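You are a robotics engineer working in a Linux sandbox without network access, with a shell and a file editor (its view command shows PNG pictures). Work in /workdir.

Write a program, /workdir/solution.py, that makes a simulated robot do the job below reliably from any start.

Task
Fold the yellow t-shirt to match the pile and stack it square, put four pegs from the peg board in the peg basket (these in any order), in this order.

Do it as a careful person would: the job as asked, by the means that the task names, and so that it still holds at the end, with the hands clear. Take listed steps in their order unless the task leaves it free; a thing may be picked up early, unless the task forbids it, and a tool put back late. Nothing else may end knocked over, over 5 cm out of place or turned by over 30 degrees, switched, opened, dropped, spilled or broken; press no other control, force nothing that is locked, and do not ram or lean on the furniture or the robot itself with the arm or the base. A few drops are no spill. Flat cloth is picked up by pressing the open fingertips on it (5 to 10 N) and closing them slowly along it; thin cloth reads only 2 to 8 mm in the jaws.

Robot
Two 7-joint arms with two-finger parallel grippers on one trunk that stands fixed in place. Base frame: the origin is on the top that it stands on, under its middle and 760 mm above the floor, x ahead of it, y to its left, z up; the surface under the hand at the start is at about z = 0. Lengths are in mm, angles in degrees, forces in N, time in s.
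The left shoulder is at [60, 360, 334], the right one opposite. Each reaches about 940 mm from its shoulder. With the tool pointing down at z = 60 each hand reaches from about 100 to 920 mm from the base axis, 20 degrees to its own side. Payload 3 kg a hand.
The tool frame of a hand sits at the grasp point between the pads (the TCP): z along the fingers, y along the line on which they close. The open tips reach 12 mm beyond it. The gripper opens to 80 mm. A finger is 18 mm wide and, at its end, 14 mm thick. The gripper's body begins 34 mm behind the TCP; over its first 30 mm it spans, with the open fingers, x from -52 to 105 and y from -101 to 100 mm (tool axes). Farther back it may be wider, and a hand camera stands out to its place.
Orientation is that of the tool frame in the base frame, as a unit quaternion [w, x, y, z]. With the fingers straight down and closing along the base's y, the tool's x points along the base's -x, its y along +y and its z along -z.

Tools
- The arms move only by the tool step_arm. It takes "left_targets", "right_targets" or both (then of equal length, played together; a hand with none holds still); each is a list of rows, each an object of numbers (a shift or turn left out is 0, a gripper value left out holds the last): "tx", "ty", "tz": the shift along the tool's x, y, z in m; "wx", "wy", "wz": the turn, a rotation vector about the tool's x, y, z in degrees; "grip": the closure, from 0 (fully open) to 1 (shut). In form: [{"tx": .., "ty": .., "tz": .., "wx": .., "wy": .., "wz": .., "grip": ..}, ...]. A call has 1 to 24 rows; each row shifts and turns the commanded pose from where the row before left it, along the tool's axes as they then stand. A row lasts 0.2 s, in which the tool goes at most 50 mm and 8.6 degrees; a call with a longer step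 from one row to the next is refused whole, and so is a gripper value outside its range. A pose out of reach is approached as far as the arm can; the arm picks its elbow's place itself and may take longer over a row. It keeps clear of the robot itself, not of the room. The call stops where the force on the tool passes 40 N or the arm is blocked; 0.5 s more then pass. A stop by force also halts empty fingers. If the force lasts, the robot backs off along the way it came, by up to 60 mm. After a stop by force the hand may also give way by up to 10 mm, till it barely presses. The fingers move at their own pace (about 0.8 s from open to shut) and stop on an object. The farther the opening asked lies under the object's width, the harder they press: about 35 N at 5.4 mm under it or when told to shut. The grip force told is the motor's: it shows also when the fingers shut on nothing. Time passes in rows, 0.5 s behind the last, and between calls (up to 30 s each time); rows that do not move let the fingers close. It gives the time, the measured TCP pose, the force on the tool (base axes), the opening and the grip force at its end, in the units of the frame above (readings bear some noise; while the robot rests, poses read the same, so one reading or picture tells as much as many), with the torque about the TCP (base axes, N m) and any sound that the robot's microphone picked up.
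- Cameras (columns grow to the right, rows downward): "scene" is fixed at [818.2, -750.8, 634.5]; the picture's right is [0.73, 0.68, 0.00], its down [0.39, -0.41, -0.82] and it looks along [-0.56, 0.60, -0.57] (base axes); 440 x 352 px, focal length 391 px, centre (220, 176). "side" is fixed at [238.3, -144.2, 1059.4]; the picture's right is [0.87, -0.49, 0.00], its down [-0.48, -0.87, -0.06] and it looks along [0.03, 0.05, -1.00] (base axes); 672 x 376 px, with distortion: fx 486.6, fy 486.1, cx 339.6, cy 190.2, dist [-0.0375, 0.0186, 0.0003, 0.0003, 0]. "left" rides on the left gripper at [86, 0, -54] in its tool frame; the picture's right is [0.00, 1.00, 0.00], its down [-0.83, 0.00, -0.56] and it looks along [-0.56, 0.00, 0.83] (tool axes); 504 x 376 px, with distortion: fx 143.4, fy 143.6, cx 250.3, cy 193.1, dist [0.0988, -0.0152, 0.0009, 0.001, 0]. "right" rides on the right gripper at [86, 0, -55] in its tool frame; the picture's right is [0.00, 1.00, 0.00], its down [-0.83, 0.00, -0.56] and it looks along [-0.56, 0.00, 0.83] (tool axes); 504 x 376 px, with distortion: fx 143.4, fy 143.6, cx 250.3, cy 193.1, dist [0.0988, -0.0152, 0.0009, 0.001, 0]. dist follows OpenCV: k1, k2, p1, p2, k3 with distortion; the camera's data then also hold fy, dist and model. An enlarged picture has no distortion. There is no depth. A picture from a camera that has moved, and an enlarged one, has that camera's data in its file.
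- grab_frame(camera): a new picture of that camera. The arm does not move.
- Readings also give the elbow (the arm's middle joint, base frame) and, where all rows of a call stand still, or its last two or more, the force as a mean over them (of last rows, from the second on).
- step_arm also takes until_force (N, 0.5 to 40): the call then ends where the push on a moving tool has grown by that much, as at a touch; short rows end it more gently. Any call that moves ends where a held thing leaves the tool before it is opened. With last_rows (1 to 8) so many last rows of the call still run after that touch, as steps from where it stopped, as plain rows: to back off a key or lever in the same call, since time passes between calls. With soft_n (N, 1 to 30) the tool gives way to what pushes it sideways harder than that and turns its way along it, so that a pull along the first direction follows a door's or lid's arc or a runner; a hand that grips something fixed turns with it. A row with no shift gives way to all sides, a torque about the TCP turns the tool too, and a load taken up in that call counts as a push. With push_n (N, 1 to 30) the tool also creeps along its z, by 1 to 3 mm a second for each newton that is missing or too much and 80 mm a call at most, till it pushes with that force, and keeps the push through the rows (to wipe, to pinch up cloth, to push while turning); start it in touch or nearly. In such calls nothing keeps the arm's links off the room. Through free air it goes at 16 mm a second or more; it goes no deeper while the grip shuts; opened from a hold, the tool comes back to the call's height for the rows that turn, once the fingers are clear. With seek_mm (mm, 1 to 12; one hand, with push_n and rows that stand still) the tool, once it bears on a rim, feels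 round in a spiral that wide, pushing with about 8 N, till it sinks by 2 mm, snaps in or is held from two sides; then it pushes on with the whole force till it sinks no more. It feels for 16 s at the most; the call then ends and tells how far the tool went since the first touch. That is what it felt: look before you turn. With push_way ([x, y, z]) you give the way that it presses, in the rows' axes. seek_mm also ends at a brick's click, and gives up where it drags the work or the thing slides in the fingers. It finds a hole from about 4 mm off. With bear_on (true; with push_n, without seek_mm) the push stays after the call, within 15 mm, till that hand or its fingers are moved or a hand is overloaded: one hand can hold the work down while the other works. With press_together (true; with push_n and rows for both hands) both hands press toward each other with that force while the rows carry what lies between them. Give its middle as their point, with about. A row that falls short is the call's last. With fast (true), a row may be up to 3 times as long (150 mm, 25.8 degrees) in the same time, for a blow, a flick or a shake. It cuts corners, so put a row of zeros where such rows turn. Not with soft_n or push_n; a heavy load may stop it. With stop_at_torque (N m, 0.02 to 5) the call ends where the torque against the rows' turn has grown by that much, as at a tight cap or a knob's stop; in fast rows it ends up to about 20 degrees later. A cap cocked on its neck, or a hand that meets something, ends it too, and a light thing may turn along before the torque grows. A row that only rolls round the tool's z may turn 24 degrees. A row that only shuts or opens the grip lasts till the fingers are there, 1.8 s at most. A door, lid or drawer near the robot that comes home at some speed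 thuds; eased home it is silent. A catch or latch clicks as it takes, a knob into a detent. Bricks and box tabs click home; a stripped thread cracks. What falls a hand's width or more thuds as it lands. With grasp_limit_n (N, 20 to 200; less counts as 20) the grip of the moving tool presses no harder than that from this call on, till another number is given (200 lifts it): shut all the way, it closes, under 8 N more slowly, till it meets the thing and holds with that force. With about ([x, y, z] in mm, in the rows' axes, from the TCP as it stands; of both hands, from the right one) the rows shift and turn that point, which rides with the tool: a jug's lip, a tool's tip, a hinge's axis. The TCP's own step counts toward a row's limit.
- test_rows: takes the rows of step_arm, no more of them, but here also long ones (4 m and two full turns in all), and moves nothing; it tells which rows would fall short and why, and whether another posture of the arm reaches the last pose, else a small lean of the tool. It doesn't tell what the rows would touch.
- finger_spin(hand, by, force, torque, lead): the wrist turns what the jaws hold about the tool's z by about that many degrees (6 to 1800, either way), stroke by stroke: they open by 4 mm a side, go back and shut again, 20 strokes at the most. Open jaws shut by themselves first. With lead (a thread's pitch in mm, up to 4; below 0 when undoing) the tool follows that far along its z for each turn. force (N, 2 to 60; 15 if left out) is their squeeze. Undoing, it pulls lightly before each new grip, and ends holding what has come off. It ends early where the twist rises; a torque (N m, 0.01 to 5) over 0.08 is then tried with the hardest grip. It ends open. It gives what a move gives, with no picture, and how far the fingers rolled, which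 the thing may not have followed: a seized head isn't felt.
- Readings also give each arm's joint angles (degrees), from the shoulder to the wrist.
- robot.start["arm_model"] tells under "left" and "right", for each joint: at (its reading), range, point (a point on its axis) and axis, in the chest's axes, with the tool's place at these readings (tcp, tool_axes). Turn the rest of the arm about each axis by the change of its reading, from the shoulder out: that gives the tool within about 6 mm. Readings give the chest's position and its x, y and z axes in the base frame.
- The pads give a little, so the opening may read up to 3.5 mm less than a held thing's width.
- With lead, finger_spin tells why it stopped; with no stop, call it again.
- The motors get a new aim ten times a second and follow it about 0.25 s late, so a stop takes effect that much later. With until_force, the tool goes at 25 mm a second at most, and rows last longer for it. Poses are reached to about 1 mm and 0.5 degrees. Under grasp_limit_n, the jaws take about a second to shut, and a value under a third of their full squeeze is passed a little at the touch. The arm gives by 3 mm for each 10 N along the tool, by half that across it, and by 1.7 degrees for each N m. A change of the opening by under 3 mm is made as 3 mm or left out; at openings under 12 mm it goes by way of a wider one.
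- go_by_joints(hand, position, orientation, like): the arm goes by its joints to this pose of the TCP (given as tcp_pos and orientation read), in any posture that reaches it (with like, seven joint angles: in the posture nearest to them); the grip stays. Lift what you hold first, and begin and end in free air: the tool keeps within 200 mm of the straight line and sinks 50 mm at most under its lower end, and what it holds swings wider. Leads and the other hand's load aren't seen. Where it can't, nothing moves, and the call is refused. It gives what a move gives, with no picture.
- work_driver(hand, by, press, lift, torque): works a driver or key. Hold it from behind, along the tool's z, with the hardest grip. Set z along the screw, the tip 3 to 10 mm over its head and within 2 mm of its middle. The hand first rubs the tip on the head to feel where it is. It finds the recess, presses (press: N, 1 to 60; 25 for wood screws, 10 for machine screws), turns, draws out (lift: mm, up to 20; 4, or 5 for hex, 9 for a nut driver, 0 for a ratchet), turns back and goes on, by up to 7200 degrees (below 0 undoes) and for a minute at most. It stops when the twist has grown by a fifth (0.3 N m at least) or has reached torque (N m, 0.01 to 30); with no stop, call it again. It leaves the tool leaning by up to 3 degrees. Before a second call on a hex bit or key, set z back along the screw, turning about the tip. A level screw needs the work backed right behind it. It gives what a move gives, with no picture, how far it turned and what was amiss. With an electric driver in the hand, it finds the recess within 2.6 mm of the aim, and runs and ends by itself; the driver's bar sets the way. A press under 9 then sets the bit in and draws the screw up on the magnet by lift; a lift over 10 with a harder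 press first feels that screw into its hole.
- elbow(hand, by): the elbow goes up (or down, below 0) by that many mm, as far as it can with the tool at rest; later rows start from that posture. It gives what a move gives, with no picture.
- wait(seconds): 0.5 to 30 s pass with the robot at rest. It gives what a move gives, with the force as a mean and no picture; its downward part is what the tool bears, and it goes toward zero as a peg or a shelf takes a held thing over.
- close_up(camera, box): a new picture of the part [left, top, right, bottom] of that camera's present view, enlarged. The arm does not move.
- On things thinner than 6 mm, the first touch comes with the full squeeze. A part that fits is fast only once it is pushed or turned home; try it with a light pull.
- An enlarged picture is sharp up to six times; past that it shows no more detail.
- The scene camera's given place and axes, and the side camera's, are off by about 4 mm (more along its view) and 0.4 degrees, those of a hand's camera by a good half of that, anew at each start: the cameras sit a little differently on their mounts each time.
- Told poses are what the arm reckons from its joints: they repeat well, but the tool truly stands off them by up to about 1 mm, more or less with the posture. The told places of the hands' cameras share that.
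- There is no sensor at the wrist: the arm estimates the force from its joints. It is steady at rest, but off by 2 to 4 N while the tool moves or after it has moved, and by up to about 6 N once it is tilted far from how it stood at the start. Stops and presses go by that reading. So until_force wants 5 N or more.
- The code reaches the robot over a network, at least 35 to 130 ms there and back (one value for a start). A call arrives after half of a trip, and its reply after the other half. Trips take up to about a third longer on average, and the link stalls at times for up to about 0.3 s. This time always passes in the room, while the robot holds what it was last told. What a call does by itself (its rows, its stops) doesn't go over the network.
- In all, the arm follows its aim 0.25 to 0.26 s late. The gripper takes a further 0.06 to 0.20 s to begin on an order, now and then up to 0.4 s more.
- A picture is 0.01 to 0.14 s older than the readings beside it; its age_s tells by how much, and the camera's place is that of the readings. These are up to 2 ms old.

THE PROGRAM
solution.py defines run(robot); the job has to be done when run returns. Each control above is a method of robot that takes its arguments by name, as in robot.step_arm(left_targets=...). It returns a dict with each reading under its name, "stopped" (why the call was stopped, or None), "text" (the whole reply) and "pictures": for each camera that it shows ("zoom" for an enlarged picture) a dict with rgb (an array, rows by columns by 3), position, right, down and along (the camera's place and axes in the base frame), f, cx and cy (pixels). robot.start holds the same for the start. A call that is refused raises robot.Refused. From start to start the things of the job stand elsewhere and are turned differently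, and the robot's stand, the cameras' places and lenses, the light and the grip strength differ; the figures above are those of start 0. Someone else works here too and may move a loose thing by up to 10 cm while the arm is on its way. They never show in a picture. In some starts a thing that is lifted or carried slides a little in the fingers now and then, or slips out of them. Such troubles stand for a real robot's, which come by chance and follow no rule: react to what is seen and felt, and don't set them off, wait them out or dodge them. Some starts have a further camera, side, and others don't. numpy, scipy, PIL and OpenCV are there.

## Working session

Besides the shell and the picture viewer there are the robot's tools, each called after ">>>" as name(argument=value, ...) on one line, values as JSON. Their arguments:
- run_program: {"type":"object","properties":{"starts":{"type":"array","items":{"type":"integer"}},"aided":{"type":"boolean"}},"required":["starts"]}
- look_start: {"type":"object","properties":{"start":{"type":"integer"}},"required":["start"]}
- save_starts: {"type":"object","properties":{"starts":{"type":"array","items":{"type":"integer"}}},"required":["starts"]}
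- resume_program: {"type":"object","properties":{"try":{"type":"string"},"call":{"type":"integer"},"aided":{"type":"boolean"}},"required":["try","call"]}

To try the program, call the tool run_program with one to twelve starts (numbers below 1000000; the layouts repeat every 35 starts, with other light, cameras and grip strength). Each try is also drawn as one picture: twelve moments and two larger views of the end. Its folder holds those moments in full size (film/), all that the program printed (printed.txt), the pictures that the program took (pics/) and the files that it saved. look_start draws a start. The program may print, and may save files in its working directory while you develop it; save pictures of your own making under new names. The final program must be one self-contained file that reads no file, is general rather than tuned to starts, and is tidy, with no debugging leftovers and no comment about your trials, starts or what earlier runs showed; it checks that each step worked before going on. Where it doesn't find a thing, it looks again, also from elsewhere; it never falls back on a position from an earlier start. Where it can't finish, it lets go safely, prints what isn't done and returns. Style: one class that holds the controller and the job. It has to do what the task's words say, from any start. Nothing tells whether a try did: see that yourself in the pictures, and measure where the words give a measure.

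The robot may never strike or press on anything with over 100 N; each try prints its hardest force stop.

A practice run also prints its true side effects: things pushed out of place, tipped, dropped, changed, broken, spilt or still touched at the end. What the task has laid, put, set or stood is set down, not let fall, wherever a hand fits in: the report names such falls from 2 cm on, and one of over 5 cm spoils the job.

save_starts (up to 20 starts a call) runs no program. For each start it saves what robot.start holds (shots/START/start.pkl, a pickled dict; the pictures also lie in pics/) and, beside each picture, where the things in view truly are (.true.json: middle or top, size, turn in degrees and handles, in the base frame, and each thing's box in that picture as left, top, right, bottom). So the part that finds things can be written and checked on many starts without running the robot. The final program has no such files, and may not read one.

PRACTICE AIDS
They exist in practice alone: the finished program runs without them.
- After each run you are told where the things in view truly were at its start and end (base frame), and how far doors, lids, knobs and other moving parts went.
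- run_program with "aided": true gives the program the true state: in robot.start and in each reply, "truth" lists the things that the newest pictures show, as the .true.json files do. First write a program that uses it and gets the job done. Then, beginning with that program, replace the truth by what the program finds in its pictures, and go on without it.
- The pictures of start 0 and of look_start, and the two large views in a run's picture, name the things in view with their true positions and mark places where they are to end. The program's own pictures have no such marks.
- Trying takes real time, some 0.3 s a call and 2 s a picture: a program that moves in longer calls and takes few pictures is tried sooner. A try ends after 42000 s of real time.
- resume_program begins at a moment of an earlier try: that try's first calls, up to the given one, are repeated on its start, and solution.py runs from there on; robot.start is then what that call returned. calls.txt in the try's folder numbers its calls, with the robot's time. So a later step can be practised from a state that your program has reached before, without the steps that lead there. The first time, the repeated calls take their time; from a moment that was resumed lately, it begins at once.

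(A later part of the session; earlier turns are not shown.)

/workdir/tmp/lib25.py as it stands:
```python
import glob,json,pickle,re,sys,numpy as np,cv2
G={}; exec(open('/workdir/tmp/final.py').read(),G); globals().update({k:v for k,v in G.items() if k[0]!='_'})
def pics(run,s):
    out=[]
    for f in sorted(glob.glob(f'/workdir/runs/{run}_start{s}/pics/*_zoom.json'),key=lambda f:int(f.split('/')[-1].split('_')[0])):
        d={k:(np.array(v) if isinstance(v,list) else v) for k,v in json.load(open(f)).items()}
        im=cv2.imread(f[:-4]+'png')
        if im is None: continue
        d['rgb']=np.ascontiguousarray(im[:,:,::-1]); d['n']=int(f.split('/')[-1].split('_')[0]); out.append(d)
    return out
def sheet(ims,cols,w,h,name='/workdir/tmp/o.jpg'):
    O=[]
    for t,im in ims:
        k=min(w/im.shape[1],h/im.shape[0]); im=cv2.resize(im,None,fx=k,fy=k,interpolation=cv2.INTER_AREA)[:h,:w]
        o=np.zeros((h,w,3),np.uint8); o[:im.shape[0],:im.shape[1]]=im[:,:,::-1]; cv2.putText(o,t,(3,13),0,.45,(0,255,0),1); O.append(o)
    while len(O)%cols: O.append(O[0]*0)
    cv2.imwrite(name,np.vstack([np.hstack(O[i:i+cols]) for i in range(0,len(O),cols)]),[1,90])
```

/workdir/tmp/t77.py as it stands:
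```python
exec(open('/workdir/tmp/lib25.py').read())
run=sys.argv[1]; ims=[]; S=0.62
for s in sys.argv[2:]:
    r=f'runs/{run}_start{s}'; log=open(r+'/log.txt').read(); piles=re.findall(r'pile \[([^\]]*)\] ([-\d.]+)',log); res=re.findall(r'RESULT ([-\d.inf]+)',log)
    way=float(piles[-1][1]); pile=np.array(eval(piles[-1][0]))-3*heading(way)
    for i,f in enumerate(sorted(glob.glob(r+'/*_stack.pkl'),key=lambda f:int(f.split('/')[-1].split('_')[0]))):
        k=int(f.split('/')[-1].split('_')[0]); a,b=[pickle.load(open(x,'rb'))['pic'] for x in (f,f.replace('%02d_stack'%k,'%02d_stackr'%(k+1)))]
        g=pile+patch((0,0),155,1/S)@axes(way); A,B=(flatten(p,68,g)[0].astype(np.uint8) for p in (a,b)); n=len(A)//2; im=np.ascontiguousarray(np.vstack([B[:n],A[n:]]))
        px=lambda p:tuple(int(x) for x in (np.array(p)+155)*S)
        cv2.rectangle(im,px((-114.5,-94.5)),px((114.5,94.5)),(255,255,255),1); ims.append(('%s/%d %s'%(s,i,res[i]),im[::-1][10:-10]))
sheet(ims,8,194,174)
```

>>> run_program(starts=[123,124,125,126,127,128,129,130,131,132,133,134], aided=false)

```text
start 123: the program ran to its end; ended at 462 s after 247 calls; force stops 1, the hardest at 40 N; side effects: none; picture: runs/029_start123/film.png
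truly, at the start (base frame, mm): yellow t-shirt middle [368.0, -72.0, 30.0], its own corners (two of the hem, then the upper outer ends) [[439.0, -65.0, 2.0], [384.0, -71.0, 1.0], [332.0, 29.0, 1.0], [428.0, -148.0, 1.0]], the middle of its top edge [281.0, -46.0, 4.0], 20% lying open; peg middle [318.0, -367.0, 18.0], turned 85.0 degrees; peg basket top [536.0, -387.0, 5.0], turned 89.0 degrees; peg middle [247.0, -355.0, 17.0], turned -119.0 degrees; peg middle [409.0, -377.0, 18.0], turned 87.0 degrees; peg middle [364.0, -372.0, 18.0], turned 80.0 degrees; peg board middle [341.0, -369.0, 5.0], turned 83.0 degrees; peg basket middle [536.0, -387.0, 25.0], turned 89.0 degrees; folded blue t-shirt middle [387.0, 327.0, 41.0], turned 76.0 degrees
truly, at the end (base frame, mm): yellow t-shirt middle [400.0, 326.0, 66.0], its own corners (two of the hem, then the upper outer ends) [[329.0, 298.0, 60.0], [367.0, 415.0, 59.0], [329.0, 397.0, 54.0], [356.0, 278.0, 66.0]], the middle of its top edge [273.0, 358.0, 41.0], 30% lying open; peg middle [556.0, -391.0, 13.0], turned 90.0 degrees; peg basket top [539.0, -388.0, 5.0], turned 89.0 degrees; peg middle [516.0, -392.0, 13.0], turned 90.0 degrees; peg middle [537.0, -365.0, 29.0], turned 1.0 degrees; peg middle [541.0, -405.0, 29.0], turned -179.0 degrees; folded blue t-shirt middle [387.0, 327.0, 41.0], turned 76.0 degrees; folded white t-shirt middle [387.0, 335.0, 20.0], turned 75.0 degrees; peg board middle [341.0, -369.0, 5.0], turned 83.0 degrees; linen board middle [387.0, 329.0, 5.0], turned 76.0 degrees; peg basket middle [539.0, -388.0, 25.0], turned 89.0 degrees; wooden tea box lid middle [250.0, 614.0, 71.0], turned to -0.0 degrees (shut 0.0, open 105.0); wooden tea box middle [250.0, 615.0, 34.0], turned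 0.0 degrees
truly, parts that move: wooden tea box lid turns from 0 (shut) to 105 (open) degrees: -0 at the start, -0 to -0 on the way, -0 at the end

start 124: the program ran to its end; ended at 767 s after 384 calls; force stops 1, the hardest at 40 N; side effects: none; picture: runs/029_start124/film.png
truly, at the start (base frame, mm): yellow t-shirt middle [386.0, -47.0, 30.0], its own corners (two of the hem, then the upper outer ends) [[315.0, -55.0, 2.0], [370.0, -49.0, 1.0], [422.0, -149.0, 1.0], [326.0, 28.0, 1.0]], the middle of its top edge [473.0, -74.0, 4.0], 20% lying open; peg middle [356.0, -352.0, 18.0], turned 84.0 degrees; peg basket top [531.0, -368.0, 5.0], turned 89.0 degrees; peg middle [310.0, -349.0, 18.0], turned 89.0 degrees; peg middle [402.0, -355.0, 18.0], turned 91.0 degrees; peg middle [265.0, -347.0, 18.0], turned 82.0 degrees; peg board middle [333.0, -351.0, 5.0], turned 87.0 degrees; peg basket middle [531.0, -368.0, 25.0], turned 89.0 degrees
truly, at the end (base frame, mm): yellow t-shirt middle [420.0, 272.0, 69.0], its own corners (two of the hem, then the upper outer ends) [[350.0, 225.0, 64.0], [371.0, 314.0, 62.0], [366.0, 338.0, 74.0], [367.0, 251.0, 61.0]], the middle of its top edge [295.0, 294.0, 52.0], 27% lying open; peg middle [555.0, -372.0, 13.0], turned 90.0 degrees; peg basket top [536.0, -369.0, 5.0], turned 89.0 degrees; peg middle [514.0, -373.0, 13.0], turned 90.0 degrees; peg middle [536.0, -350.0, 29.0], turned 0.0 degrees; peg middle [537.0, -391.0, 29.0], turned 0.0 degrees; folded blue t-shirt middle [407.0, 272.0, 41.0], turned 79.0 degrees; peg board middle [333.0, -351.0, 5.0], turned 87.0 degrees; folded white t-shirt middle [407.0, 283.0, 20.0], turned 78.0 degrees; peg basket middle [536.0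, -369.0, 25.0], turned 89.0 degrees; linen board middle [407.0, 275.0, 5.0], turned 78.0 degrees; wooden tea box lid middle [250.0, 614.0, 71.0], turned to -0.0 degrees (shut 0.0, open 105.0); wooden tea box middle [250.0, 615.0, 34.0], turned 0.0 degrees
truly, parts that move: wooden tea box lid turns from 0 (shut) to 105 (open) degrees: -0 at the start, -0 to -0 on the way, -0 at the end

start 125: the program ran to its end; ended at 984 s after 478 calls; force stops 0; side effects: none; picture: runs/029_start125/film.png
truly, at the start (base frame, mm): yellow t-shirt middle [376.0, -44.0, 30.0], its own corners (two of the hem, then the upper outer ends) [[392.0, -7.0, 1.0], [395.0, -59.0, 1.0], [396.0, -157.0, 1.0], [317.0, -4.0, 1.0]], the middle of its top edge [390.0, -63.0, 46.0], 20% lying open; peg middle [332.0, -382.0, 18.0], turned 94.0 degrees; peg basket top [547.0, -356.0, 5.0], turned 88.0 degrees; peg middle [424.0, -378.0, 18.0], turned 96.0 degrees; peg middle [378.0, -380.0, 18.0], turned 89.0 degrees; peg middle [261.0, -397.0, 17.0], turned 3.0 degrees; peg board middle [355.0, -381.0, 5.0], turned 92.0 degrees; peg basket middle [547.0, -356.0, 25.0], turned 88.0 degrees; folded blue t-shirt middle [427.0, 318.0, 41.0], turned 81.0 degrees; folded white t-shirt middle [426.0, 330.0, 20.0], turned 80.0 degrees; linen board middle [427.0, 321.0, 5.0], turned 81.0 degrees
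truly, at the end (base frame, mm): yellow t-shirt middle [434.0, 315.0, 66.0], its own corners (two of the hem, then the upper outer ends) [[363.0, 283.0, 61.0], [386.0, 371.0, 64.0], [389.0, 353.0, 54.0], [373.0, 273.0, 65.0]], the middle of its top edge [306.0, 349.0, 38.0], 30% lying open; peg middle [561.0, -361.0, 13.0], turned 88.0 degrees; peg basket top [545.0, -356.0, 5.0], turned 88.0 degrees; peg middle [521.0, -362.0, 13.0], turned 90.0 degrees; peg middle [539.0, -336.0, 29.0], turned -3.0 degrees; peg middle [541.0, -377.0, 29.0], turned -2.0 degrees; folded blue t-shirt middle [427.0, 318.0, 41.0], turned 81.0 degrees; folded white t-shirt middle [426.0, 330.0, 20.0], turned 80.0 degrees; peg board middle [355.0, -381.0, 5.0], turned 92.0 degrees; linen board middle [427.0, 321.0, 5.0], turned 81.0 degrees; peg basket middle [545.0, -356.0, 25.0], turned 88.0 degrees; wooden tea box lid middle [250.0, 614.0, 71.0], turned to -0.0 degrees (shut 0.0, open 105.0); wooden tea box middle [250.0, 615.0, 34.0], turned 0.0 degrees
truly, parts that move: wooden tea box lid turns from 0 (shut) to 105 (open) degrees: -0 at the start, -0 to -0 on the way, -0 at the end

start 126: the program ran to its end; ended at 449 s after 245 calls; force stops 0; side effects: none; picture: runs/029_start126/film.png
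truly, at the start (base frame, mm): yellow t-shirt middle [378.0, 25.0, 30.0], its own corners (two of the hem, then the upper outer ends) [[362.0, -13.0, 1.0], [359.0, 39.0, 1.0], [358.0, 137.0, 1.0], [437.0, -16.0, 1.0]], the middle of its top edge [364.0, 43.0, 46.0], 20% lying open; peg middle [312.0, -292.0, 18.0], turned 84.0 degrees; peg basket top [525.0, -323.0, 5.0], turned 83.0 degrees; peg middle [260.0, -379.0, 8.0], turned -14.0 degrees; peg middle [357.0, -299.0, 18.0], turned 79.0 degrees; peg middle [403.0, -305.0, 18.0], turned 86.0 degrees; peg basket middle [525.0, -323.0, 25.0], turned 83.0 degrees; peg board middle [334.0, -295.0, 5.0], turned 82.0 degrees
truly, at the end (base frame, mm): yellow t-shirt middle [391.0, 377.0, 67.0], its own corners (two of the hem, then the upper outer ends) [[332.0, 317.0, 57.0], [311.0, 402.0, 58.0], [340.0, 402.0, 62.0], [345.0, 335.0, 68.0]], the middle of its top edge [272.0, 347.0, 54.0], 29% lying open; peg middle [542.0, -326.0, 13.0], turned 84.0 degrees; peg basket top [526.0, -323.0, 5.0], turned 84.0 degrees; peg middle [503.0, -322.0, 13.0], turned 84.0 degrees; peg middle [528.0, -302.0, 29.0], turned -6.0 degrees; peg middle [523.0, -339.0, 29.0], turned 174.0 degrees; folded blue t-shirt middle [378.0, 377.0, 41.0], turned 107.0 degrees; folded white t-shirt middle [374.0, 378.0, 20.0], turned 106.0 degrees; linen board middle [377.0, 379.0, 5.0], turned 107.0 degrees; peg board middle [334.0, -295.0, 5.0], turned 82.0 degrees; peg basket middle [526.0, -323.0, 25.0], turned 84.0 degrees; wooden tea box lid middle [250.0, 714.0, 71.0], turned to -0.0 degrees (shut 0.0, open 105.0)
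truly, parts that move: wooden tea box lid turns from 0 (shut) to 105 (open) degrees: -0 at the start, -0 to -0 on the way, -0 at the end

start 127: the program ran to its end; ended at 748 s after 381 calls; force stops 1, the hardest at 40 N; side effects: none; picture: runs/029_start127/film.png
truly, at the start (base frame, mm): yellow t-shirt middle [376.0, -44.0, 30.0], its own corners (two of the hem, then the upper outer ends) [[392.0, -7.0, 1.0], [395.0, -59.0, 1.0], [396.0, -157.0, 1.0], [317.0, -4.0, 1.0]], the middle of its top edge [390.0, -63.0, 46.0], 20% lying open; peg middle [256.0, -333.0, 18.0], turned 118.0 degrees; peg basket top [535.0, -408.0, 5.0], turned 103.0 degrees; peg middle [358.0, -381.0, 18.0], turned 76.0 degrees; peg middle [403.0, -390.0, 18.0], turned 83.0 degrees; peg middle [312.0, -373.0, 18.0], turned 81.0 degrees; peg board middle [335.0, -377.0, 5.0], turned 79.0 degrees; peg basket middle [535.0, -408.0, 25.0], turned 103.0 degrees
truly, at the end (base frame, mm): yellow t-shirt middle [388.0, 319.0, 66.0], its own corners (two of the hem, then the upper outer ends) [[331.0, 248.0, 57.0], [334.0, 339.0, 56.0], [313.0, 353.0, 64.0], [354.0, 271.0, 63.0]], the middle of its top edge [270.0, 304.0, 32.0], 28% lying open; peg middle [553.0, -412.0, 13.0], turned 99.0 degrees; peg basket top [535.0, -408.0, 5.0], turned 103.0 degrees; peg middle [513.0, -417.0, 13.0], turned 102.0 degrees; peg middle [529.0, -389.0, 29.0], turned 15.0 degrees; peg middle [536.0, -427.0, 29.0], turned 14.0 degrees; folded blue t-shirt middle [396.0, 320.0, 41.0], turned 99.0 degrees; folded white t-shirt middle [391.0, 319.0, 20.0], turned 98.0 degrees; peg board middle [335.0, -377.0, 5.0], turned 79.0 degrees; linen board middle [395.0, 323.0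, 5.0], turned 98.0 degrees; peg basket middle [535.0, -408.0, 25.0], turned 103.0 degrees; wooden tea box lid middle [250.0, 614.0, 71.0], turned to -0.0 degrees (shut 0.0, open 105.0); wooden tea box middle [250.0, 615.0, 34.0], turned 0.0 degrees
truly, parts that move: wooden tea box lid turns from 0 (shut) to 105 (open) degrees: -0 at the start, -0 to -0 on the way, -0 at the end

start 128: the program ran to its end; ended at 475 s after 249 calls; force stops 0; side effects: none; picture: runs/029_start128/film.png
truly, at the start (base frame, mm): yellow t-shirt middle [378.0, -75.0, 30.0], its own corners (two of the hem, then the upper outer ends) [[362.0, -113.0, 1.0], [359.0, -61.0, 1.0], [358.0, 37.0, 1.0], [437.0, -116.0, 1.0]], the middle of its top edge [364.0, -57.0, 46.0], 20% lying open; peg middle [316.0, -394.0, 18.0], turned 78.0 degrees; peg basket top [545.0, -413.0, 5.0], turned 94.0 degrees; peg middle [283.0, -373.0, 18.0], turned -105.0 degrees; peg middle [414.0, -370.0, 18.0], turned 65.0 degrees; peg middle [360.0, -405.0, 18.0], turned 73.0 degrees; peg basket middle [545.0, -413.0, 25.0], turned 94.0 degrees; peg board middle [338.0, -400.0, 5.0], turned 76.0 degrees
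truly, at the end (base frame, mm): yellow t-shirt middle [398.0, 341.0, 67.0], its own corners (two of the hem, then the upper outer ends) [[320.0, 296.0, 59.0], [339.0, 389.0, 56.0], [348.0, 392.0, 66.0], [355.0, 279.0, 75.0]], the middle of its top edge [277.0, 335.0, 56.0], 28% lying open; peg middle [564.0, -416.0, 13.0], turned 94.0 degrees; peg basket top [547.0, -414.0, 5.0], turned 94.0 degrees; peg middle [525.0, -420.0, 13.0], turned 94.0 degrees; peg middle [542.0, -396.0, 29.0], turned 6.0 degrees; peg middle [550.0, -435.0, 29.0], turned -174.0 degrees; folded blue t-shirt middle [381.0, 343.0, 41.0], turned 92.0 degrees; folded white t-shirt middle [377.0, 346.0, 20.0], turned 91.0 degrees; linen board middle [381.0, 345.0, 5.0], turned 92.0 degrees; peg board middle [338.0, -400.0, 5.0], turned 76.0 degrees; peg basket middle [547.0, -414.0, 25.0], turned 94.0 degrees; wooden tea box lid middle [250.0, 614.0, 71.0], turned to -0.0 degrees (shut 0.0, open 105.0); wooden tea box middle [250.0, 615.0, 34.0], turned 0.0 degrees
truly, parts that move: wooden tea box lid turns from 0 (shut) to 105 (open) degrees: -0 at the start, -0 to -0 on the way, -0 at the end

start 129: the program ran to its end; ended at 713 s after 353 calls; force stops 0; side effects: none; picture: runs/029_start129/film.png
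truly, at the start (base frame, mm): yellow t-shirt middle [318.0, -22.0, 30.0], its own corners (two of the hem, then the upper outer ends) [[389.0, -15.0, 2.0], [334.0, -21.0, 1.0], [282.0, 79.0, 1.0], [378.0, -98.0, 1.0]], the middle of its top edge [231.0, 4.0, 4.0], 20% lying open; peg middle [218.0, -322.0, 18.0], turned -72.0 degrees; peg basket top [489.0, -353.0, 5.0], turned 83.0 degrees; peg middle [370.0, -338.0, 18.0], turned 98.0 degrees; peg middle [278.0, -344.0, 18.0], turned 96.0 degrees; peg middle [324.0, -341.0, 18.0], turned 91.0 degrees; peg basket middle [489.0, -353.0, 25.0], turned 83.0 degrees; peg board middle [301.0, -343.0, 5.0], turned 94.0 degrees
truly, at the end (base frame, mm): yellow t-shirt middle [380.0, 350.0, 66.0], its own corners (two of the hem, then the upper outer ends) [[353.0, 278.0, 63.0], [320.0, 337.0, 56.0], [300.0, 368.0, 67.0], [348.0, 301.0, 69.0]], the middle of its top edge [269.0, 286.0, 50.0], 29% lying open; peg middle [499.0, -359.0, 13.0], turned 84.0 degrees; peg basket top [486.0, -352.0, 5.0], turned 84.0 degrees; peg middle [459.0, -354.0, 13.0], turned 84.0 degrees; peg middle [483.0, -334.0, 29.0], turned -8.0 degrees; peg middle [481.0, -373.0, 29.0], turned 172.0 degrees; folded blue t-shirt middle [369.0, 343.0, 41.0], turned 121.0 degrees; folded white t-shirt middle [366.0, 350.0, 20.0], turned 120.0 degrees; peg basket middle [486.0, -352.0, 25.0], turned 84.0 degrees; linen board middle [367.0, 345.0, 5.0], turned 120.0 degrees; peg board middle [301.0, -343.0, 5.0], turned 94.0 degrees; wooden tea box lid middle [200.0, 664.0, 71.0], turned to -0.0 degrees (shut 0.0, open 105.0)
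truly, parts that move: wooden tea box lid turns from 0 (shut) to 105 (open) degrees: -0 at the start, -0 to -0 on the way, -0 at the end

start 130: the program ran to its end; ended at 502 s after 251 calls; force stops 0; side effects: none; picture: runs/029_start130/film.png
truly, at the start (base frame, mm): yellow t-shirt middle [368.0, -72.0, 30.0], its own corners (two of the hem, then the upper outer ends) [[439.0, -65.0, 2.0], [384.0, -71.0, 1.0], [332.0, 29.0, 1.0], [428.0, -148.0, 1.0]], the middle of its top edge [281.0, -46.0, 4.0], 20% lying open; peg middle [244.0, -369.0, 18.0], turned 145.0 degrees; peg basket top [538.0, -414.0, 5.0], turned 102.0 degrees; peg middle [402.0, -351.0, 18.0], turned 99.0 degrees; peg middle [356.0, -354.0, 18.0], turned 92.0 degrees; peg middle [311.0, -358.0, 18.0], turned 97.0 degrees; peg basket middle [538.0, -414.0, 25.0], turned 102.0 degrees; peg board middle [334.0, -356.0, 5.0], turned 95.0 degrees
truly, at the end (base frame, mm): yellow t-shirt middle [398.0, 309.0, 70.0], its own corners (two of the hem, then the upper outer ends) [[318.0, 261.0, 55.0], [320.0, 335.0, 54.0], [323.0, 366.0, 74.0], [379.0, 263.0, 68.0]], the middle of its top edge [279.0, 290.0, 52.0], 26% lying open; peg middle [556.0, -414.0, 13.0], turned 100.0 degrees; peg basket top [540.0, -415.0, 5.0], turned 102.0 degrees; peg middle [515.0, -415.0, 13.0], turned 100.0 degrees; peg middle [533.0, -390.0, 29.0], turned 12.0 degrees; peg middle [542.0, -429.0, 29.0], turned 12.0 degrees; folded blue t-shirt middle [390.0, 309.0, 41.0], turned 96.0 degrees; folded white t-shirt middle [386.0, 309.0, 20.0], turned 95.0 degrees; peg board middle [334.0, -356.0, 5.0], turned 95.0 degrees; linen board middle [390.0, 312.0, 5.0], turned 96.0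 degrees; peg basket middle [540.0, -415.0, 25.0], turned 102.0 degrees; wooden tea box lid middle [250.0, 614.0, 71.0], turned to -0.0 degrees (shut 0.0, open 105.0); wooden tea box middle [250.0, 615.0, 34.0], turned 0.0 degrees
truly, parts that move: wooden tea box lid turns from 0 (shut) to 105 (open) degrees: -0 at the start, -0 to -0 on the way, -0 at the end

start 131: the program ran to its end; ended at 1449 s after 689 calls; force stops 1, the hardest at 52 N; side effects: none; picture: runs/029_start131/film.png
truly, at the start (base frame, mm): yellow t-shirt middle [376.0, 56.0, 30.0], its own corners (two of the hem, then the upper outer ends) [[392.0, 93.0, 1.0], [395.0, 41.0, 1.0], [396.0, -57.0, 1.0], [317.0, 96.0, 1.0]], the middle of its top edge [390.0, 37.0, 46.0], 20% lying open; peg middle [322.0, -297.0, 18.0], turned 96.0 degrees; peg basket top [549.0, -271.0, 5.0], turned 87.0 degrees; peg middle [368.0, -294.0, 18.0], turned 91.0 degrees; peg middle [276.0, -300.0, 18.0], turned 89.0 degrees; peg middle [429.0, -259.0, 18.0], turned 108.0 degrees; peg board middle [345.0, -296.0, 5.0], turned 94.0 degrees; peg basket middle [549.0, -271.0, 25.0], turned 87.0 degrees
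truly, at the end (base frame, mm): yellow t-shirt middle [404.0, 397.0, 67.0], its own corners (two of the hem, then the upper outer ends) [[341.0, 356.0, 64.0], [380.0, 442.0, 59.0], [366.0, 470.0, 53.0], [329.0, 377.0, 53.0]], the middle of its top edge [288.0, 463.0, 36.0], 32% lying open; peg middle [572.0, -275.0, 13.0], turned 88.0 degrees; peg basket top [553.0, -271.0, 5.0], turned 87.0 degrees; peg middle [532.0, -271.0, 13.0], turned 88.0 degrees; peg middle [551.0, -249.0, 29.0], turned -2.0 degrees; peg middle [552.0, -287.0, 29.0], turned -4.0 degrees; folded blue t-shirt middle [395.0, 399.0, 41.0], turned 66.0 degrees; folded white t-shirt middle [398.0, 399.0, 20.0], turned 64.0 degrees; linen board middle [396.0, 401.0, 5.0], turned 65.0 degrees; peg board middle [345.0, -296.0, 5.0], turned 94.0 degrees; peg basket middle [553.0, -271.0, 25.0], turned 87.0 degrees; wooden tea box lid middle [250.0, 714.0, 71.0], turned to -0.0 degrees (shut 0.0, open 105.0)
truly, parts that move: wooden tea box lid turns from 0 (shut) to 105 (open) degrees: -0 at the start, -0 to -0 on the way, -0 at the end

start 132: the program ran to its end; ended at 676 s after 352 calls; force stops 0; side effects: none; picture: runs/029_start132/film.png
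truly, at the start (base frame, mm): yellow t-shirt middle [386.0, -47.0, 30.0], its own corners (two of the hem, then the upper outer ends) [[315.0, -55.0, 2.0], [370.0, -49.0, 1.0], [422.0, -149.0, 1.0], [326.0, 28.0, 1.0]], the middle of its top edge [473.0, -74.0, 4.0], 20% lying open; peg middle [248.0, -374.0, 16.0], turned -117.0 degrees; peg basket top [541.0, -412.0, 5.0], turned 95.0 degrees; peg middle [415.0, -383.0, 18.0], turned 99.0 degrees; peg middle [324.0, -391.0, 18.0], turned 97.0 degrees; peg middle [369.0, -387.0, 18.0], turned 92.0 degrees; peg basket middle [541.0, -412.0, 25.0], turned 95.0 degrees; peg board middle [346.0, -389.0, 5.0], turned 95.0 degrees; folded blue t-shirt middle [387.0, 281.0, 41.0], turned 83.0 degrees; folded white t-shirt middle [386.0, 292.0, 20.0], turned 81.0 degrees; linen board middle [387.0, 283.0, 5.0], turned 82.0 degrees
truly, at the end (base frame, mm): yellow t-shirt middle [402.0, 280.0, 66.0], its own corners (two of the hem, then the upper outer ends) [[316.0, 248.0, 53.0], [351.0, 347.0, 60.0], [330.0, 305.0, 52.0], [361.0, 246.0, 66.0]], the middle of its top edge [273.0, 280.0, 52.0], 29% lying open; peg middle [553.0, -415.0, 13.0], turned 93.0 degrees; peg basket top [538.0, -414.0, 5.0], turned 95.0 degrees; peg middle [514.0, -418.0, 13.0], turned 95.0 degrees; peg middle [532.0, -390.0, 29.0], turned 7.0 degrees; peg middle [541.0, -427.0, 29.0], turned -174.0 degrees; folded blue t-shirt middle [387.0, 281.0, 41.0], turned 83.0 degrees; peg board middle [346.0, -389.0, 5.0], turned 95.0 degrees; folded white t-shirt middle [386.0, 292.0, 20.0], turned 82.0 degrees; peg basket middle [538.0, -414.0, 25.0], turned 95.0 degrees; linen board middle [387.0, 283.0, 5.0], turned 82.0 degrees; wooden tea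 box lid middle [250.0, 614.0, 71.0], turned to -0.0 degrees (shut 0.0, open 105.0); wooden tea box middle [250.0, 615.0, 34.0], turned 0.0 degrees
truly, parts that move: wooden tea box lid turns from 0 (shut) to 105 (open) degrees: -0 at the start, -0 to -0 on the way, -0 at the end

start 133: the program ran to its end; ended at 411 s after 226 calls; force stops 0; side effects: none; picture: runs/029_start133/film.png
truly, at the start (base frame, mm): yellow t-shirt middle [386.0, -47.0, 30.0], its own corners (two of the hem, then the upper outer ends) [[315.0, -55.0, 2.0], [370.0, -49.0, 1.0], [422.0, -149.0, 1.0], [326.0, 28.0, 1.0]], the middle of its top edge [473.0, -74.0, 4.0], 20% lying open; peg middle [405.0, -428.0, 18.0], turned 78.0 degrees; peg basket top [538.0, -405.0, 5.0], turned 94.0 degrees; peg middle [316.0, -403.0, 18.0], turned 76.0 degrees; peg middle [272.0, -390.0, 18.0], turned 69.0 degrees; peg middle [361.0, -416.0, 18.0], turned 71.0 degrees; peg board middle [339.0, -409.0, 5.0], turned 74.0 degrees; peg basket middle [538.0, -405.0, 25.0], turned 94.0 degrees
truly, at the end (base frame, mm): yellow t-shirt middle [401.0, 281.0, 69.0], its own corners (two of the hem, then the upper outer ends) [[327.0, 279.0, 53.0], [352.0, 332.0, 54.0], [361.0, 336.0, 80.0], [360.0, 260.0, 63.0]], the middle of its top edge [274.0, 303.0, 43.0], 28% lying open; peg middle [554.0, -410.0, 13.0], turned 94.0 degrees; peg basket top [540.0, -405.0, 5.0], turned 94.0 degrees; peg middle [516.0, -410.0, 13.0], turned 94.0 degrees; peg middle [537.0, -383.0, 29.0], turned 7.0 degrees; peg middle [540.0, -425.0, 29.0], turned 6.0 degrees; folded blue t-shirt middle [392.0, 283.0, 41.0], turned 77.0 degrees; folded white t-shirt middle [392.0, 292.0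, 20.0], turned 76.0 degrees; peg board middle [339.0, -409.0, 5.0], turned 74.0 degrees; linen board middle [392.0, 286.0, 5.0], turned 76.0 degrees; peg basket middle [540.0, -405.0, 25.0], turned 94.0 degrees; wooden tea box lid middle [250.0, 614.0, 71.0], turned to -0.0 degrees (shut 0.0, open 105.0); wooden tea box middle [250.0, 615.0, 34.0], turned 0.0 degrees
truly, parts that move: wooden tea box lid turns from 0 (shut) to 105 (open) degrees: -0 at the start, -0 to -0 on the way, -0 at the end

start 134: the program ran to its end; ended at 1296 s after 604 calls; force stops 0; side effects: none; picture: runs/029_start134/film.png
truly, at the start (base frame, mm): yellow t-shirt middle [378.0, -75.0, 30.0], its own corners (two of the hem, then the upper outer ends) [[362.0, -113.0, 1.0], [359.0, -61.0, 1.0], [358.0, 37.0, 1.0], [437.0, -116.0, 1.0]], the middle of its top edge [364.0, -57.0, 46.0], 20% lying open; peg middle [308.0, -368.0, 18.0], turned 108.0 degrees; peg basket top [543.0, -423.0, 5.0], turned 88.0 degrees; peg middle [346.0, -460.0, 14.0], turned -117.0 degrees; peg middle [416.0, -349.0, 18.0], turned -91.0 degrees; peg middle [352.0, -356.0, 18.0], turned 103.0 degrees; peg basket middle [543.0, -423.0, 25.0], turned 88.0 degrees; peg board middle [330.0, -362.0, 5.0], turned 106.0 degrees
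truly, at the end (base frame, mm): yellow t-shirt middle [408.0, 308.0, 68.0], its own corners (two of the hem, then the upper outer ends) [[336.0, 273.0, 57.0], [346.0, 354.0, 57.0], [353.0, 343.0, 69.0], [330.0, 249.0, 60.0]], the middle of its top edge [286.0, 335.0, 49.0], 27% lying open; peg middle [561.0, -427.0, 13.0], turned -92.0 degrees; peg basket top [544.0, -424.0, 5.0], turned 88.0 degrees; peg middle [521.0, -421.0, 13.0], turned -92.0 degrees; peg middle [537.0, -404.0, 29.0], turned -2.0 degrees; peg middle [542.0, -446.0, 29.0], turned -2.0 degrees; folded blue t-shirt middle [402.0, 308.0, 41.0], turned 82.0 degrees; folded white t-shirt middle [401.0, 319.0, 20.0], turned 81.0 degrees; peg board middle [330.0, -362.0, 5.0], turned 106.0 degrees; linen board middle [402.0, 310.0, 5.0], turned 82.0 degrees; peg basket middle [544.0, -424.0, 25.0], turned 88.0 degrees; wooden tea box lid middle [250.0, 614.0, 71.0], turned to -0.0 degrees (shut 0.0, open 105.0); wooden tea box middle [250.0, 615.0, 34.0], turned 0.0 degrees
truly, parts that move: wooden tea box lid turns from 0 (shut) to 105 (open) degrees: -0 at the start, -0 to -0 on the way, -0 at the end
```

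```bash
cd /workdir; for s in $(seq 123 134); do echo "== $s $(tail -1 runs/029_start$s/log.txt | cut -c1-14) $(cat runs/029_start$s/printed.txt | head -3)"; grep -E "^    (stack |RESULT|TROUBLE)" runs/029_start$s/log.txt | sed -e 's/red .*creases//' -e 's/(the readings.*one//' | cut -c1-170; done; python3 tmp/t77.py 029 $(seq 123 134)
```

```text
== 123 [2200|461.5] c 
    TROUBLE the cloth is not caught open_out>shake>lay_by_hem>hoist>pinch
    stack [2.0, 3.2] -1.0 [229.6, 181.6] edges 6.4 out [7.9, 11.8]  [0.45, 0.53]
    RESULT -3.2
    TROUBLE the peg is not where it was seen basket_pegs>take_peg
== 124 [4937|766.5] c 
    TROUBLE an arm fell short of its goal open_out>shake>spread>hoist>pinch>go>play
    TROUBLE an arm fell short of its goal open_out>shake>spread>hoist>pinch>go>play
    TROUBLE stopped in row 5 (right hand): the force on the tool passed its limit at 40 N  blaming>pinch>nip>play
    stack [0.5, 8.0] -1.0 [217.9, 176.5] edges 13.7 out [9.8, 8.1]  [1.24, 0.95]
    RESULT -2.1
    stack [2.4, -1.5] 2.5 [231.1, 163.4] edges 16.9 out [8.9, 4.8]  [0.53, 0.69]
    RESULT -4.4
== 125 [6506|984.4] c 
    TROUBLE stopped in row 20 (left hand): the held thing left the tool; the commanded pose is now the measured one open_out>shake>spread>stretch>go>play
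    TROUBLE the cloth is not caught open_out>shake>spread>hoist>pinch
    TROUBLE the cloth is not caught open_out>shake>spread>hoist>pinch
    stack [-1.74, 0.97] 2.5 [223.4, 185.8] edges 6.6 out [5.7, 12.3]  [0.45, 0.43]
    RESULT -2.7
    stack [-1.05, -1.2] -1.5 [229.0, 183.8] edges 5.9 out [10.2, 11.8]  [0.67, 0.55]
    RESULT -3.2
    TROUBLE stopped in row 2 (right hand): the held thing left the tool; the commanded pose is now the measured one basket_pegs>take_peg>go>play
    TROUBLE a hand cannot get to its place basket_pegs>take_peg>clear>travel
== 126 [2010|448.6] c 
    stack [1.5, -3.5] 2.0 [226.7, 181.7] edges 8.7 out [10.5, 8.2]  [0.69, 0.86]
    RESULT -6.8
    TROUBLE stopped in row 9 (left hand): the held thing left the tool; the commanded pose is now the measured one basket_pegs>set_down>go>play
    TROUBLE the peg is not in the jaws basket_pegs>take_peg
    TROUBLE a hand cannot get to its place basket_pegs>take_peg>clear>travel
== 127 [4335|748.1] c 
    TROUBLE an arm fell short of its goal open_out>shake>spread>hoist>pinch>go>play
    TROUBLE an arm fell short of its goal open_out>shake>spread>hoist>pinch>go>play
    stack [20.2, 10.3] -6.0 [227.9, 182.5] edges 31.1 out [12.3, 6.0]  [0.49, 0.35]
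    RESULT 6.1
    stack [-13.1, -1.4] -2.0 [214.9, 178.7] edges 20.8 out [8.0, 10.5]  [0.45, 0.64]
    RESULT -4.2
    TROUBLE a hand cannot get to its place basket_pegs>take_peg>clear>travel
    TROUBLE the peg is not in the jaws basket_pegs>take_peg
== 128 [2268|475.4] c 
    stack [5.2, -0.8] -1.5 [224.0, 182.0] edges 7.6 out [10.7, 8.0]  [0.6, 0.77]
    RESULT -7.0
    TROUBLE a hand cannot get to its place basket_pegs>take_peg>clear>travel
    TROUBLE a hand cannot get to its place basket_pegs>take_peg>clear>travel
== 129 [4326|712.9] c 
    TROUBLE the folded shirt is out of shape insist>fold_hem_up>take_near_end
    TROUBLE the folded shirt is out of shape blaming>fold_shirt>insist>fold_hem_up>take_near_end
    TROUBLE an arm fell short of its goal open_out>shake>spread>hoist>pinch>go>play
    stack [0.89, -0.45] 3.5 [231.9, 179.7] edges 10.1 out [7.7, 6.7]  [0.55, 0.63]
    RESULT -8.3
    TROUBLE a hand cannot get to its place basket_pegs>take_peg>clear>travel
    TROUBLE a hand cannot get to its place basket_pegs>take_peg>clear>travel
== 130 [2682|502.0] c 
    stack [-3.6, -1.3] 4.0 [214.5, 169.9] edges 16.0 out [6.7, 3.9]  [0.41, 0.45]
    RESULT -9.0
    TROUBLE a hand cannot get to its place basket_pegs>take_peg>clear>travel
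== 131 [9336|1449.1]  
    stack [-1.4, -3.3] 2.0 [234.7, 194.0] edges 12.4 out [9.9, 15.6]  [0.26, 0.29]
    RESULT 0.64
    TROUBLE an arm fell short of its goal insist>fold_hem_up>take_near_end>pinch>go>play
    TROUBLE the cloth is not caught blaming>fold_shirt>insist>fold_hem_up>take_near_end>pinch
    TROUBLE an arm fell short of its goal open_out>shake>spread>hoist>pinch>feel>go>play
    stack [-3.0, -2.5] 9.5 [233.3, 195.9] edges 26.3 out [11.3, 13.9]  [0.25, 0.24]
    RESULT 1.3
    TROUBLE stopped in row 1 (left hand): the force on the tool passed its limit at 52 N  blaming>pinch>nip>play
    TROUBLE the cloth is not caught open_out>shake>lay_by_hem>hoist>pinch
    stack [-0.35, -1.61] -1.0 [235.3, 188.9] edges 7.6 out [6.8, 11.4]  [0.24, 0.27]
    RESULT -3.6
== 132 [4515|675.8] c 
    stack [-3.3, -1.3] -1.5 [232.7, 188.6] edges 10.1 out [9.5, 15.7]  [0.54, 0.3]
    RESULT 0.7
    stack [2.2, 3.0] 3.5 [229.8, 179.4] edges 12.4 out [9.1, 12.6]  [0.64, 0.35]
    RESULT -2.4
    TROUBLE a hand cannot get to its place basket_pegs>take_peg>clear>travel
== 133 [2131|411.1] c 
    stack [-3.4, -3.8] 4.5 [225.6, 175.6] edges 17.1 out [10.8, 4.6]  [0.32, 0.29]
    RESULT -7.2
== 134 [8859|1295.5]  
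    stack [10.5, -7.5] 10.5 [215.1, 178.1] edges 33.0 out [10.7, 17.3]  [0.66, 0.66]
    RESULT 8.0
    stack [-4.2, 0.7] -3.0 [218.8, 184.4] edges 11.8 out [5.7, 15.2]  [0.36, 0.43]
    RESULT 0.17
    TROUBLE stopped in row 12 (left hand): the held thing left the tool; the commanded pose is now the measured one open_out>shake>spread>stretch>go>play
    TROUBLE the folded shirt is out of shape insist>lift_packet>take_near_end
    TROUBLE the folded shirt is out of shape blaming>fold_shirt>insist>lift_packet>take_near_end
    stack [-2.5, 0.9] -2.0 [223.6, 168.8] edges 12.5 out [6.3, 12.3]  [0.44, 0.45]
    RESULT -2.7
    TROUBLE stopped in row 2 (left hand): the held thing left the tool; the commanded pose is now the measured one basket_pegs>take_peg>go>play
```

View /workdir/tmp/o.jpg

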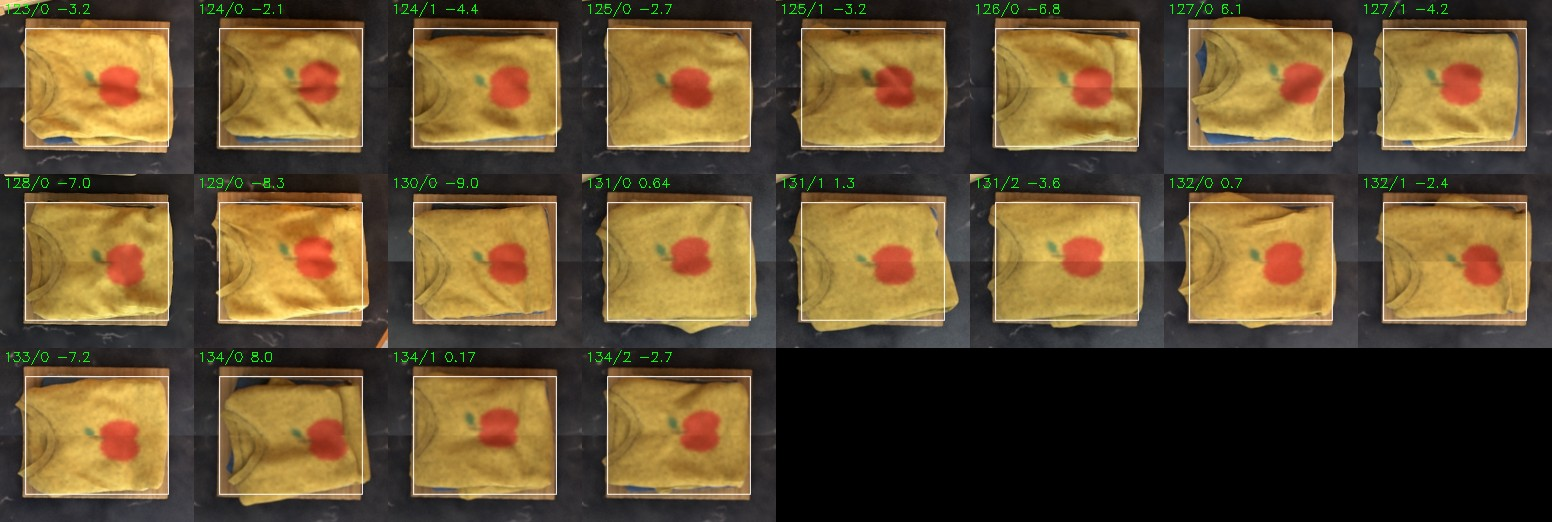

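```bash
cd /workdir; cat src/d_pegs.py | sed -n 1,200p
```

```text
    # The pegs

    def view_pegs(self, over):
        """A picture taken by the right hand with its camera over a place."""
        self.clear(right=dict(pos=at(over + (-40, 70), 330), yaw=90, lean=(0, -20), gap=34))
        return self.photo('right', box(over - (130, 0), 270, 250))

    def free_table(self, grid):
        """The cells of a plan where a peg could lie outside the basket."""
        outside = (abs((grid - self.basket[0]) @ axes(self.basket[1]).T) > BASKET_HALF + 13).any(2)
        return outside & (norm(grid - SHOULDER['right'], axis=2) > 100) & (grid[..., 0] < self.edge - 20)

    def locate_basket(self, near):
        """Finds the basket from right above it; gives that picture."""
        for shift in (0, 0), (0, 0), (0, 0), (-60, 100), (0, -100), (-120, 0):
            pic = self.view_pegs(near + shift)
            found = find_basket(pic, near + shift, 130, np.arange(0, 180, 4), self.edge)
            self.note('basket', found, self.thing('peg basket'))
            if found and norm(found[0] - near - shift) < 35:
                self.basket = found
                return pic
            near = found[0] if found else near
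        raise RuntimeError('the basket is not found')

    def loose_pegs(self, pic, thorough):
        """The pegs outside the basket: in that picture and in the lane, or else, if thorough, anywhere in reach."""
        found = []
        for views, over in enumerate((None, (430, -130), (400, -330), (430, -500), (430, 40)), 1):
            middle = self.basket[0] - (130, 0) if over is None else np.array(over) - (100, 0)
            pic = pic if over is None else self.view_pegs(np.array(over))
            grid = patch(middle, 250, CELL)
            found += [peg for peg in find_pegs(pic, grid, self.free_table(grid), np.arange(0, 180, 5))
                      if flatten(pic, 24, peg[1] + [np.outer((-48, 48), heading(peg[2]))])[1].all()]
            found.sort(key=lambda peg: -peg[0])
            found = [peg for i, peg in enumerate(found) if not any(same_peg(peg, other[1]) for other in found[:i])]
            self.note('pegs', found)
            self.keep('pegs', pic)
            if views > 1 and (not thorough or any(peg[0] > 0.3 and len(self.failures(peg[1])) < 2 for peg in found)):
                break
        return found

    def failures(self, middle):
        """The hands that have failed at a peg there, each with the spot that it went for."""
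        return [(hand, spot) for hand, spot in self.missed if norm(spot - middle) < 34]

    def easiest(self, pegs, least):
        """Of the pegs that are seen at least so clearly and not given up, the one to take next, or None."""
        def trouble(peg):
            score, middle, direction = peg
            crowded = finger_room(middle, direction, 34, [other for other in pegs if other is not peg]) < 2
            return 3 * (score < 0.3) + len(self.failures(middle)) + crowded, -norm(middle - SHOULDER['right'])

        hopeful = [peg for peg in pegs if peg[0] > least and len(self.failures(peg[1])) < (8 if peg[0] > 0.3 else 2)]
        return min(hopeful, key=trouble, default=None)

    def plan_grasp(self, middle, direction, others, hands):
        """The best way to take a peg: hand, spot, yaw, lean, opening, and whether it suits the basket as so held."""
        plans, skews, offsets = [], (0, -25, 25, -45, 45), (0, -14, 14, -26, 26)
        for hand, flip, skew, offset in itertools.product(hands, (0, 180), skews, offsets):
            yaw = wrap(direction + flip + skew, -SIDE[hand] * 90)
            pos = at(middle + offset * heading(direction), 25)
            gap = 34 + 0.6 * abs(skew)
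            risk = 70 * (finger_room(pos[:2], yaw, gap, others) < 2) + sum(
                45 * (failed == hand) + 25 * (norm(spot - pos[:2]) < 10) for failed, spot in self.failures(middle))
            for pitch, roll in itertools.product(range(-35, 36, 5), (0, -9, 9)):
                lean = (pitch, roll) @ axes(yaw)
                body = pos + BODY @ attitude(yaw, lean).T
                over_basket = (abs((body[:, :2] - self.basket[0]) @ axes(self.basket[1]).T) < BASKET_HALF + 12).all(1)
                faults = (strain(hand, pos, lean), (32 + 22 * over_basket - body[:, 2]).max(),
                          95 - off_stand('right', pos, yaw, lean),
                          abs(wrap(yaw - angle(middle - SHOULDER[hand]))) - 150, abs(yaw + SIDE[hand] * 90) - 150)
                direct = hand == 'right' and pitch == 0 and abs(offset) < 20 and not skew
                cost = (10 * np.maximum(faults, 0).sum() + 30 * (not direct) + risk + abs(roll)
                        + (abs(pitch) + abs(offset) + 2 * abs(skew)) / 3 + abs(yaw + SIDE[hand] * 90) / 30)
                plans.append((cost, hand, pos[:2], yaw, lean, gap, direct))
        self.note('plan', *min(plans, key=lambda plan: plan[0]))
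        return min(plans, key=lambda plan: plan[0])[1:]

    def take_peg(self, middle, direction, others):
        """Looks at a peg from close by, grips it and lifts it; gives the plan for that, and where its middle was."""
        hand, spot, yaw, lean, gap, _ = self.plan_grasp(middle, direction, others, HANDS)
        try:
            goals = {hand: dict(pos=self.above(hand, spot, 135), yaw=yaw, lean=lean, gap=gap)}
            if hand == 'left':
                goals['right'] = dict(pos=np.array([560, -470, 480]), yaw=80)
                self.clear(right=goals['right'])
                self.travel(dict(left=dict(pos=np.array([420, -60, 280]), yaw=yaw, gap=gap)))
                self.repose('left', **goals['left'])
            self.clear(**goals)
            pic, grid = self.photo(hand, box(middle, 110, 110)), patch(middle, 110, 1.0)
            pegs = find_pegs(pic, grid, self.free_table(grid), direction + np.arange(-21, 22, 3))
            self.note('close', pegs, self.nearest_peg(middle))
            self.keep('close', pic)
            peg = next((peg for peg in pegs if same_peg(peg, middle)), None)
            if peg is None:
                hand = None
                raise RuntimeError('the peg is not where it was seen')
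            others = others + [other for other in pegs if other is not peg]
            hand, spot, yaw, lean, gap, _ = plan = self.plan_grasp(*peg[1:], others, [hand])
            self.travel({hand: dict(pos=self.above(hand, spot, 135), yaw=yaw, lean=lean, gap=gap)})
            self.go(*({hand: dict(pos=at(spot, z), lean=lean), 'speed': speed} for z, speed in ((70, 200), (44, 70))))
            self.feel({hand: dict(pos=at(spot, 14), lean=lean), 'speed': 12})
            if self.tcp(hand)[2] > 42:
                raise RuntimeError('a finger has landed on something')
            self.set_jaws([hand], 0)
            if not 9 < self.opening(hand) < 21:
                raise RuntimeError('the peg is not in the jaws')
        except RuntimeError:
            self.missed.append((hand, spot))
            raise
        self.go(self.shifted([hand], (0, 0, 50), 150))
        return plan, peg[1]

    def set_down(self, hand, spot, yaw, lean, start):
        """Lowers the held peg until it touches, shifts it along its length if it lands high, and lets go of it."""
        for shift in 0, 14, -14, 0:
            place = spot + shift * heading(yaw)
            self.go({hand: dict(pos=at(place, 90), yaw=yaw, lean=lean), 'speed': 250},
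                    {hand: dict(pos=at(place, start), lean=lean), 'speed': 100})
            if self.opening(hand) < 5:
                raise RuntimeError('the peg has slipped')
            self.feel({hand: dict(pos=at(place, 12), lean=lean), 'speed': 16})
            self.note('set down', self.tcp(hand))
            if self.tcp(hand)[2] < 47:
                break
        self.set_jaws([hand], 26)
        self.go(self.shifted([hand], (0, 0, 60), 150))

    def put_in_basket(self, count, offset):
        """Lays a peg, held with its middle that far ahead, in the basket: two side by side, then two across them."""
        def slot():
            way = self.basket[1] + 90 * (count % 4 > 1)
            spot = self.basket[0] + (20 if count % 2 else -20) * heading(way + 90)
            return spot - offset * heading(wrap(way, 60, 180)), wrap(way, 60, 180)

        self.go(dict(right=dict(pos=self.above('right', self.tcp('right'), 95)), speed=250),
                dict(right=dict(pos=at(self.basket[0], 120), yaw=slot()[1]), speed=300))
        pic = self.photo('right', box(self.basket[0], 200, 200))
        found = find_basket(pic, self.basket[0], 20, self.basket[1] + np.arange(-8, 9, 2), self.edge)
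        self.note('recheck', found, self.thing('peg basket'))
        self.keep('recheck', pic)
        if found and norm(found[0] - self.basket[0]) < 14:
            self.basket = found
        else:
            self.go(dict(right=dict(pos=at(self.basket[0] + (-40, 70), 330), yaw=90, lean=(0, -20)), speed=300))
            found = find_basket(self.photo('right', box(self.basket[0], 250, 250)), self.basket[0], 130,
                                np.arange(0, 180, 4), self.edge)
            if not found:
                raise RuntimeError('the basket is not where it was seen')
            self.basket = found
        self.set_down('right', *slot(), (0, 0), 72)

    def open_spot(self, pegs):
        """A bare place on the table, away from those pegs, that both hands reach with ease."""
        room = np.min([self.room, *(norm(GRID - peg[1], axis=2) - 35 for peg in pegs)], 0)
        cost = norm(GRID - (400, -40), axis=2) + 20 * np.maximum(75 - room, 0)
        cost[(X < 340) | (X > self.edge - 70) | (abs(Y) > 150)] = np.inf
        return GRID.reshape(-1, 2)[cost.argmin()]

    def give_up_peg(self, others):
        """After a failed step, sets down a peg that is still held."""
        for hand in HANDS:
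            for place in self.open_spot(others), self.tcp(hand)[:2]:
                if self.holds(hand) and self.tcp(hand)[2] > 60:
                    with contextlib.suppress(RuntimeError):
                        self.go(self.shifted([hand], (0, 0, max(95 - self.tcp(hand)[2], 1)), 150))
                        self.set_down(hand, place, self.yaw[hand], self.lean[hand], 72)
            if self.shut[hand]:
                self.set_jaws([hand], 26)

    def basket_pegs(self):
        """Puts the pegs in the basket, first moving into the open those that lie too near the arm. Gives the count."""
        image, seen = flatten(self.overhead((360, -100), 560, 300, 480), 5)
        warm, blue, *_ = tones(image, seen)
        self.map_things(grow(warm | blue, 2, -4, 2))
        right_side = GRID[self.things & (Y < -190) & (X > self.edge - 150)]
        near = right_side.mean(0) if len(right_side) else np.array([450.0, -330.0])
        count, others = 0, []
        for _ in range(32):
            try:
                pegs = self.loose_pegs(self.locate_basket(near), count < 4)
                near, peg = self.basket[0], self.easiest(pegs, 0.2 if count < 4 else 0.35)
                if peg is None:
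                    break
                others = [other for other in pegs if other is not peg]
                (hand, spot, yaw, lean, _, direct), middle = self.take_peg(*peg[1:], others)
                if direct:
                    self.put_in_basket(count, (middle - spot) @ heading(yaw))
                    count += 1
                else:
                    place = self.open_spot(others)
                    self.set_down(hand, place, yaw, lean, 40)
                    self.missed = [miss for miss in self.missed if norm(miss[1] - place) > 60]
            except RuntimeError:
                self.blame()
                self.give_up_peg(others)
        return count

    def run(self):
        """Does the two steps in their order and leaves the hands clear; prints what is not done."""
```

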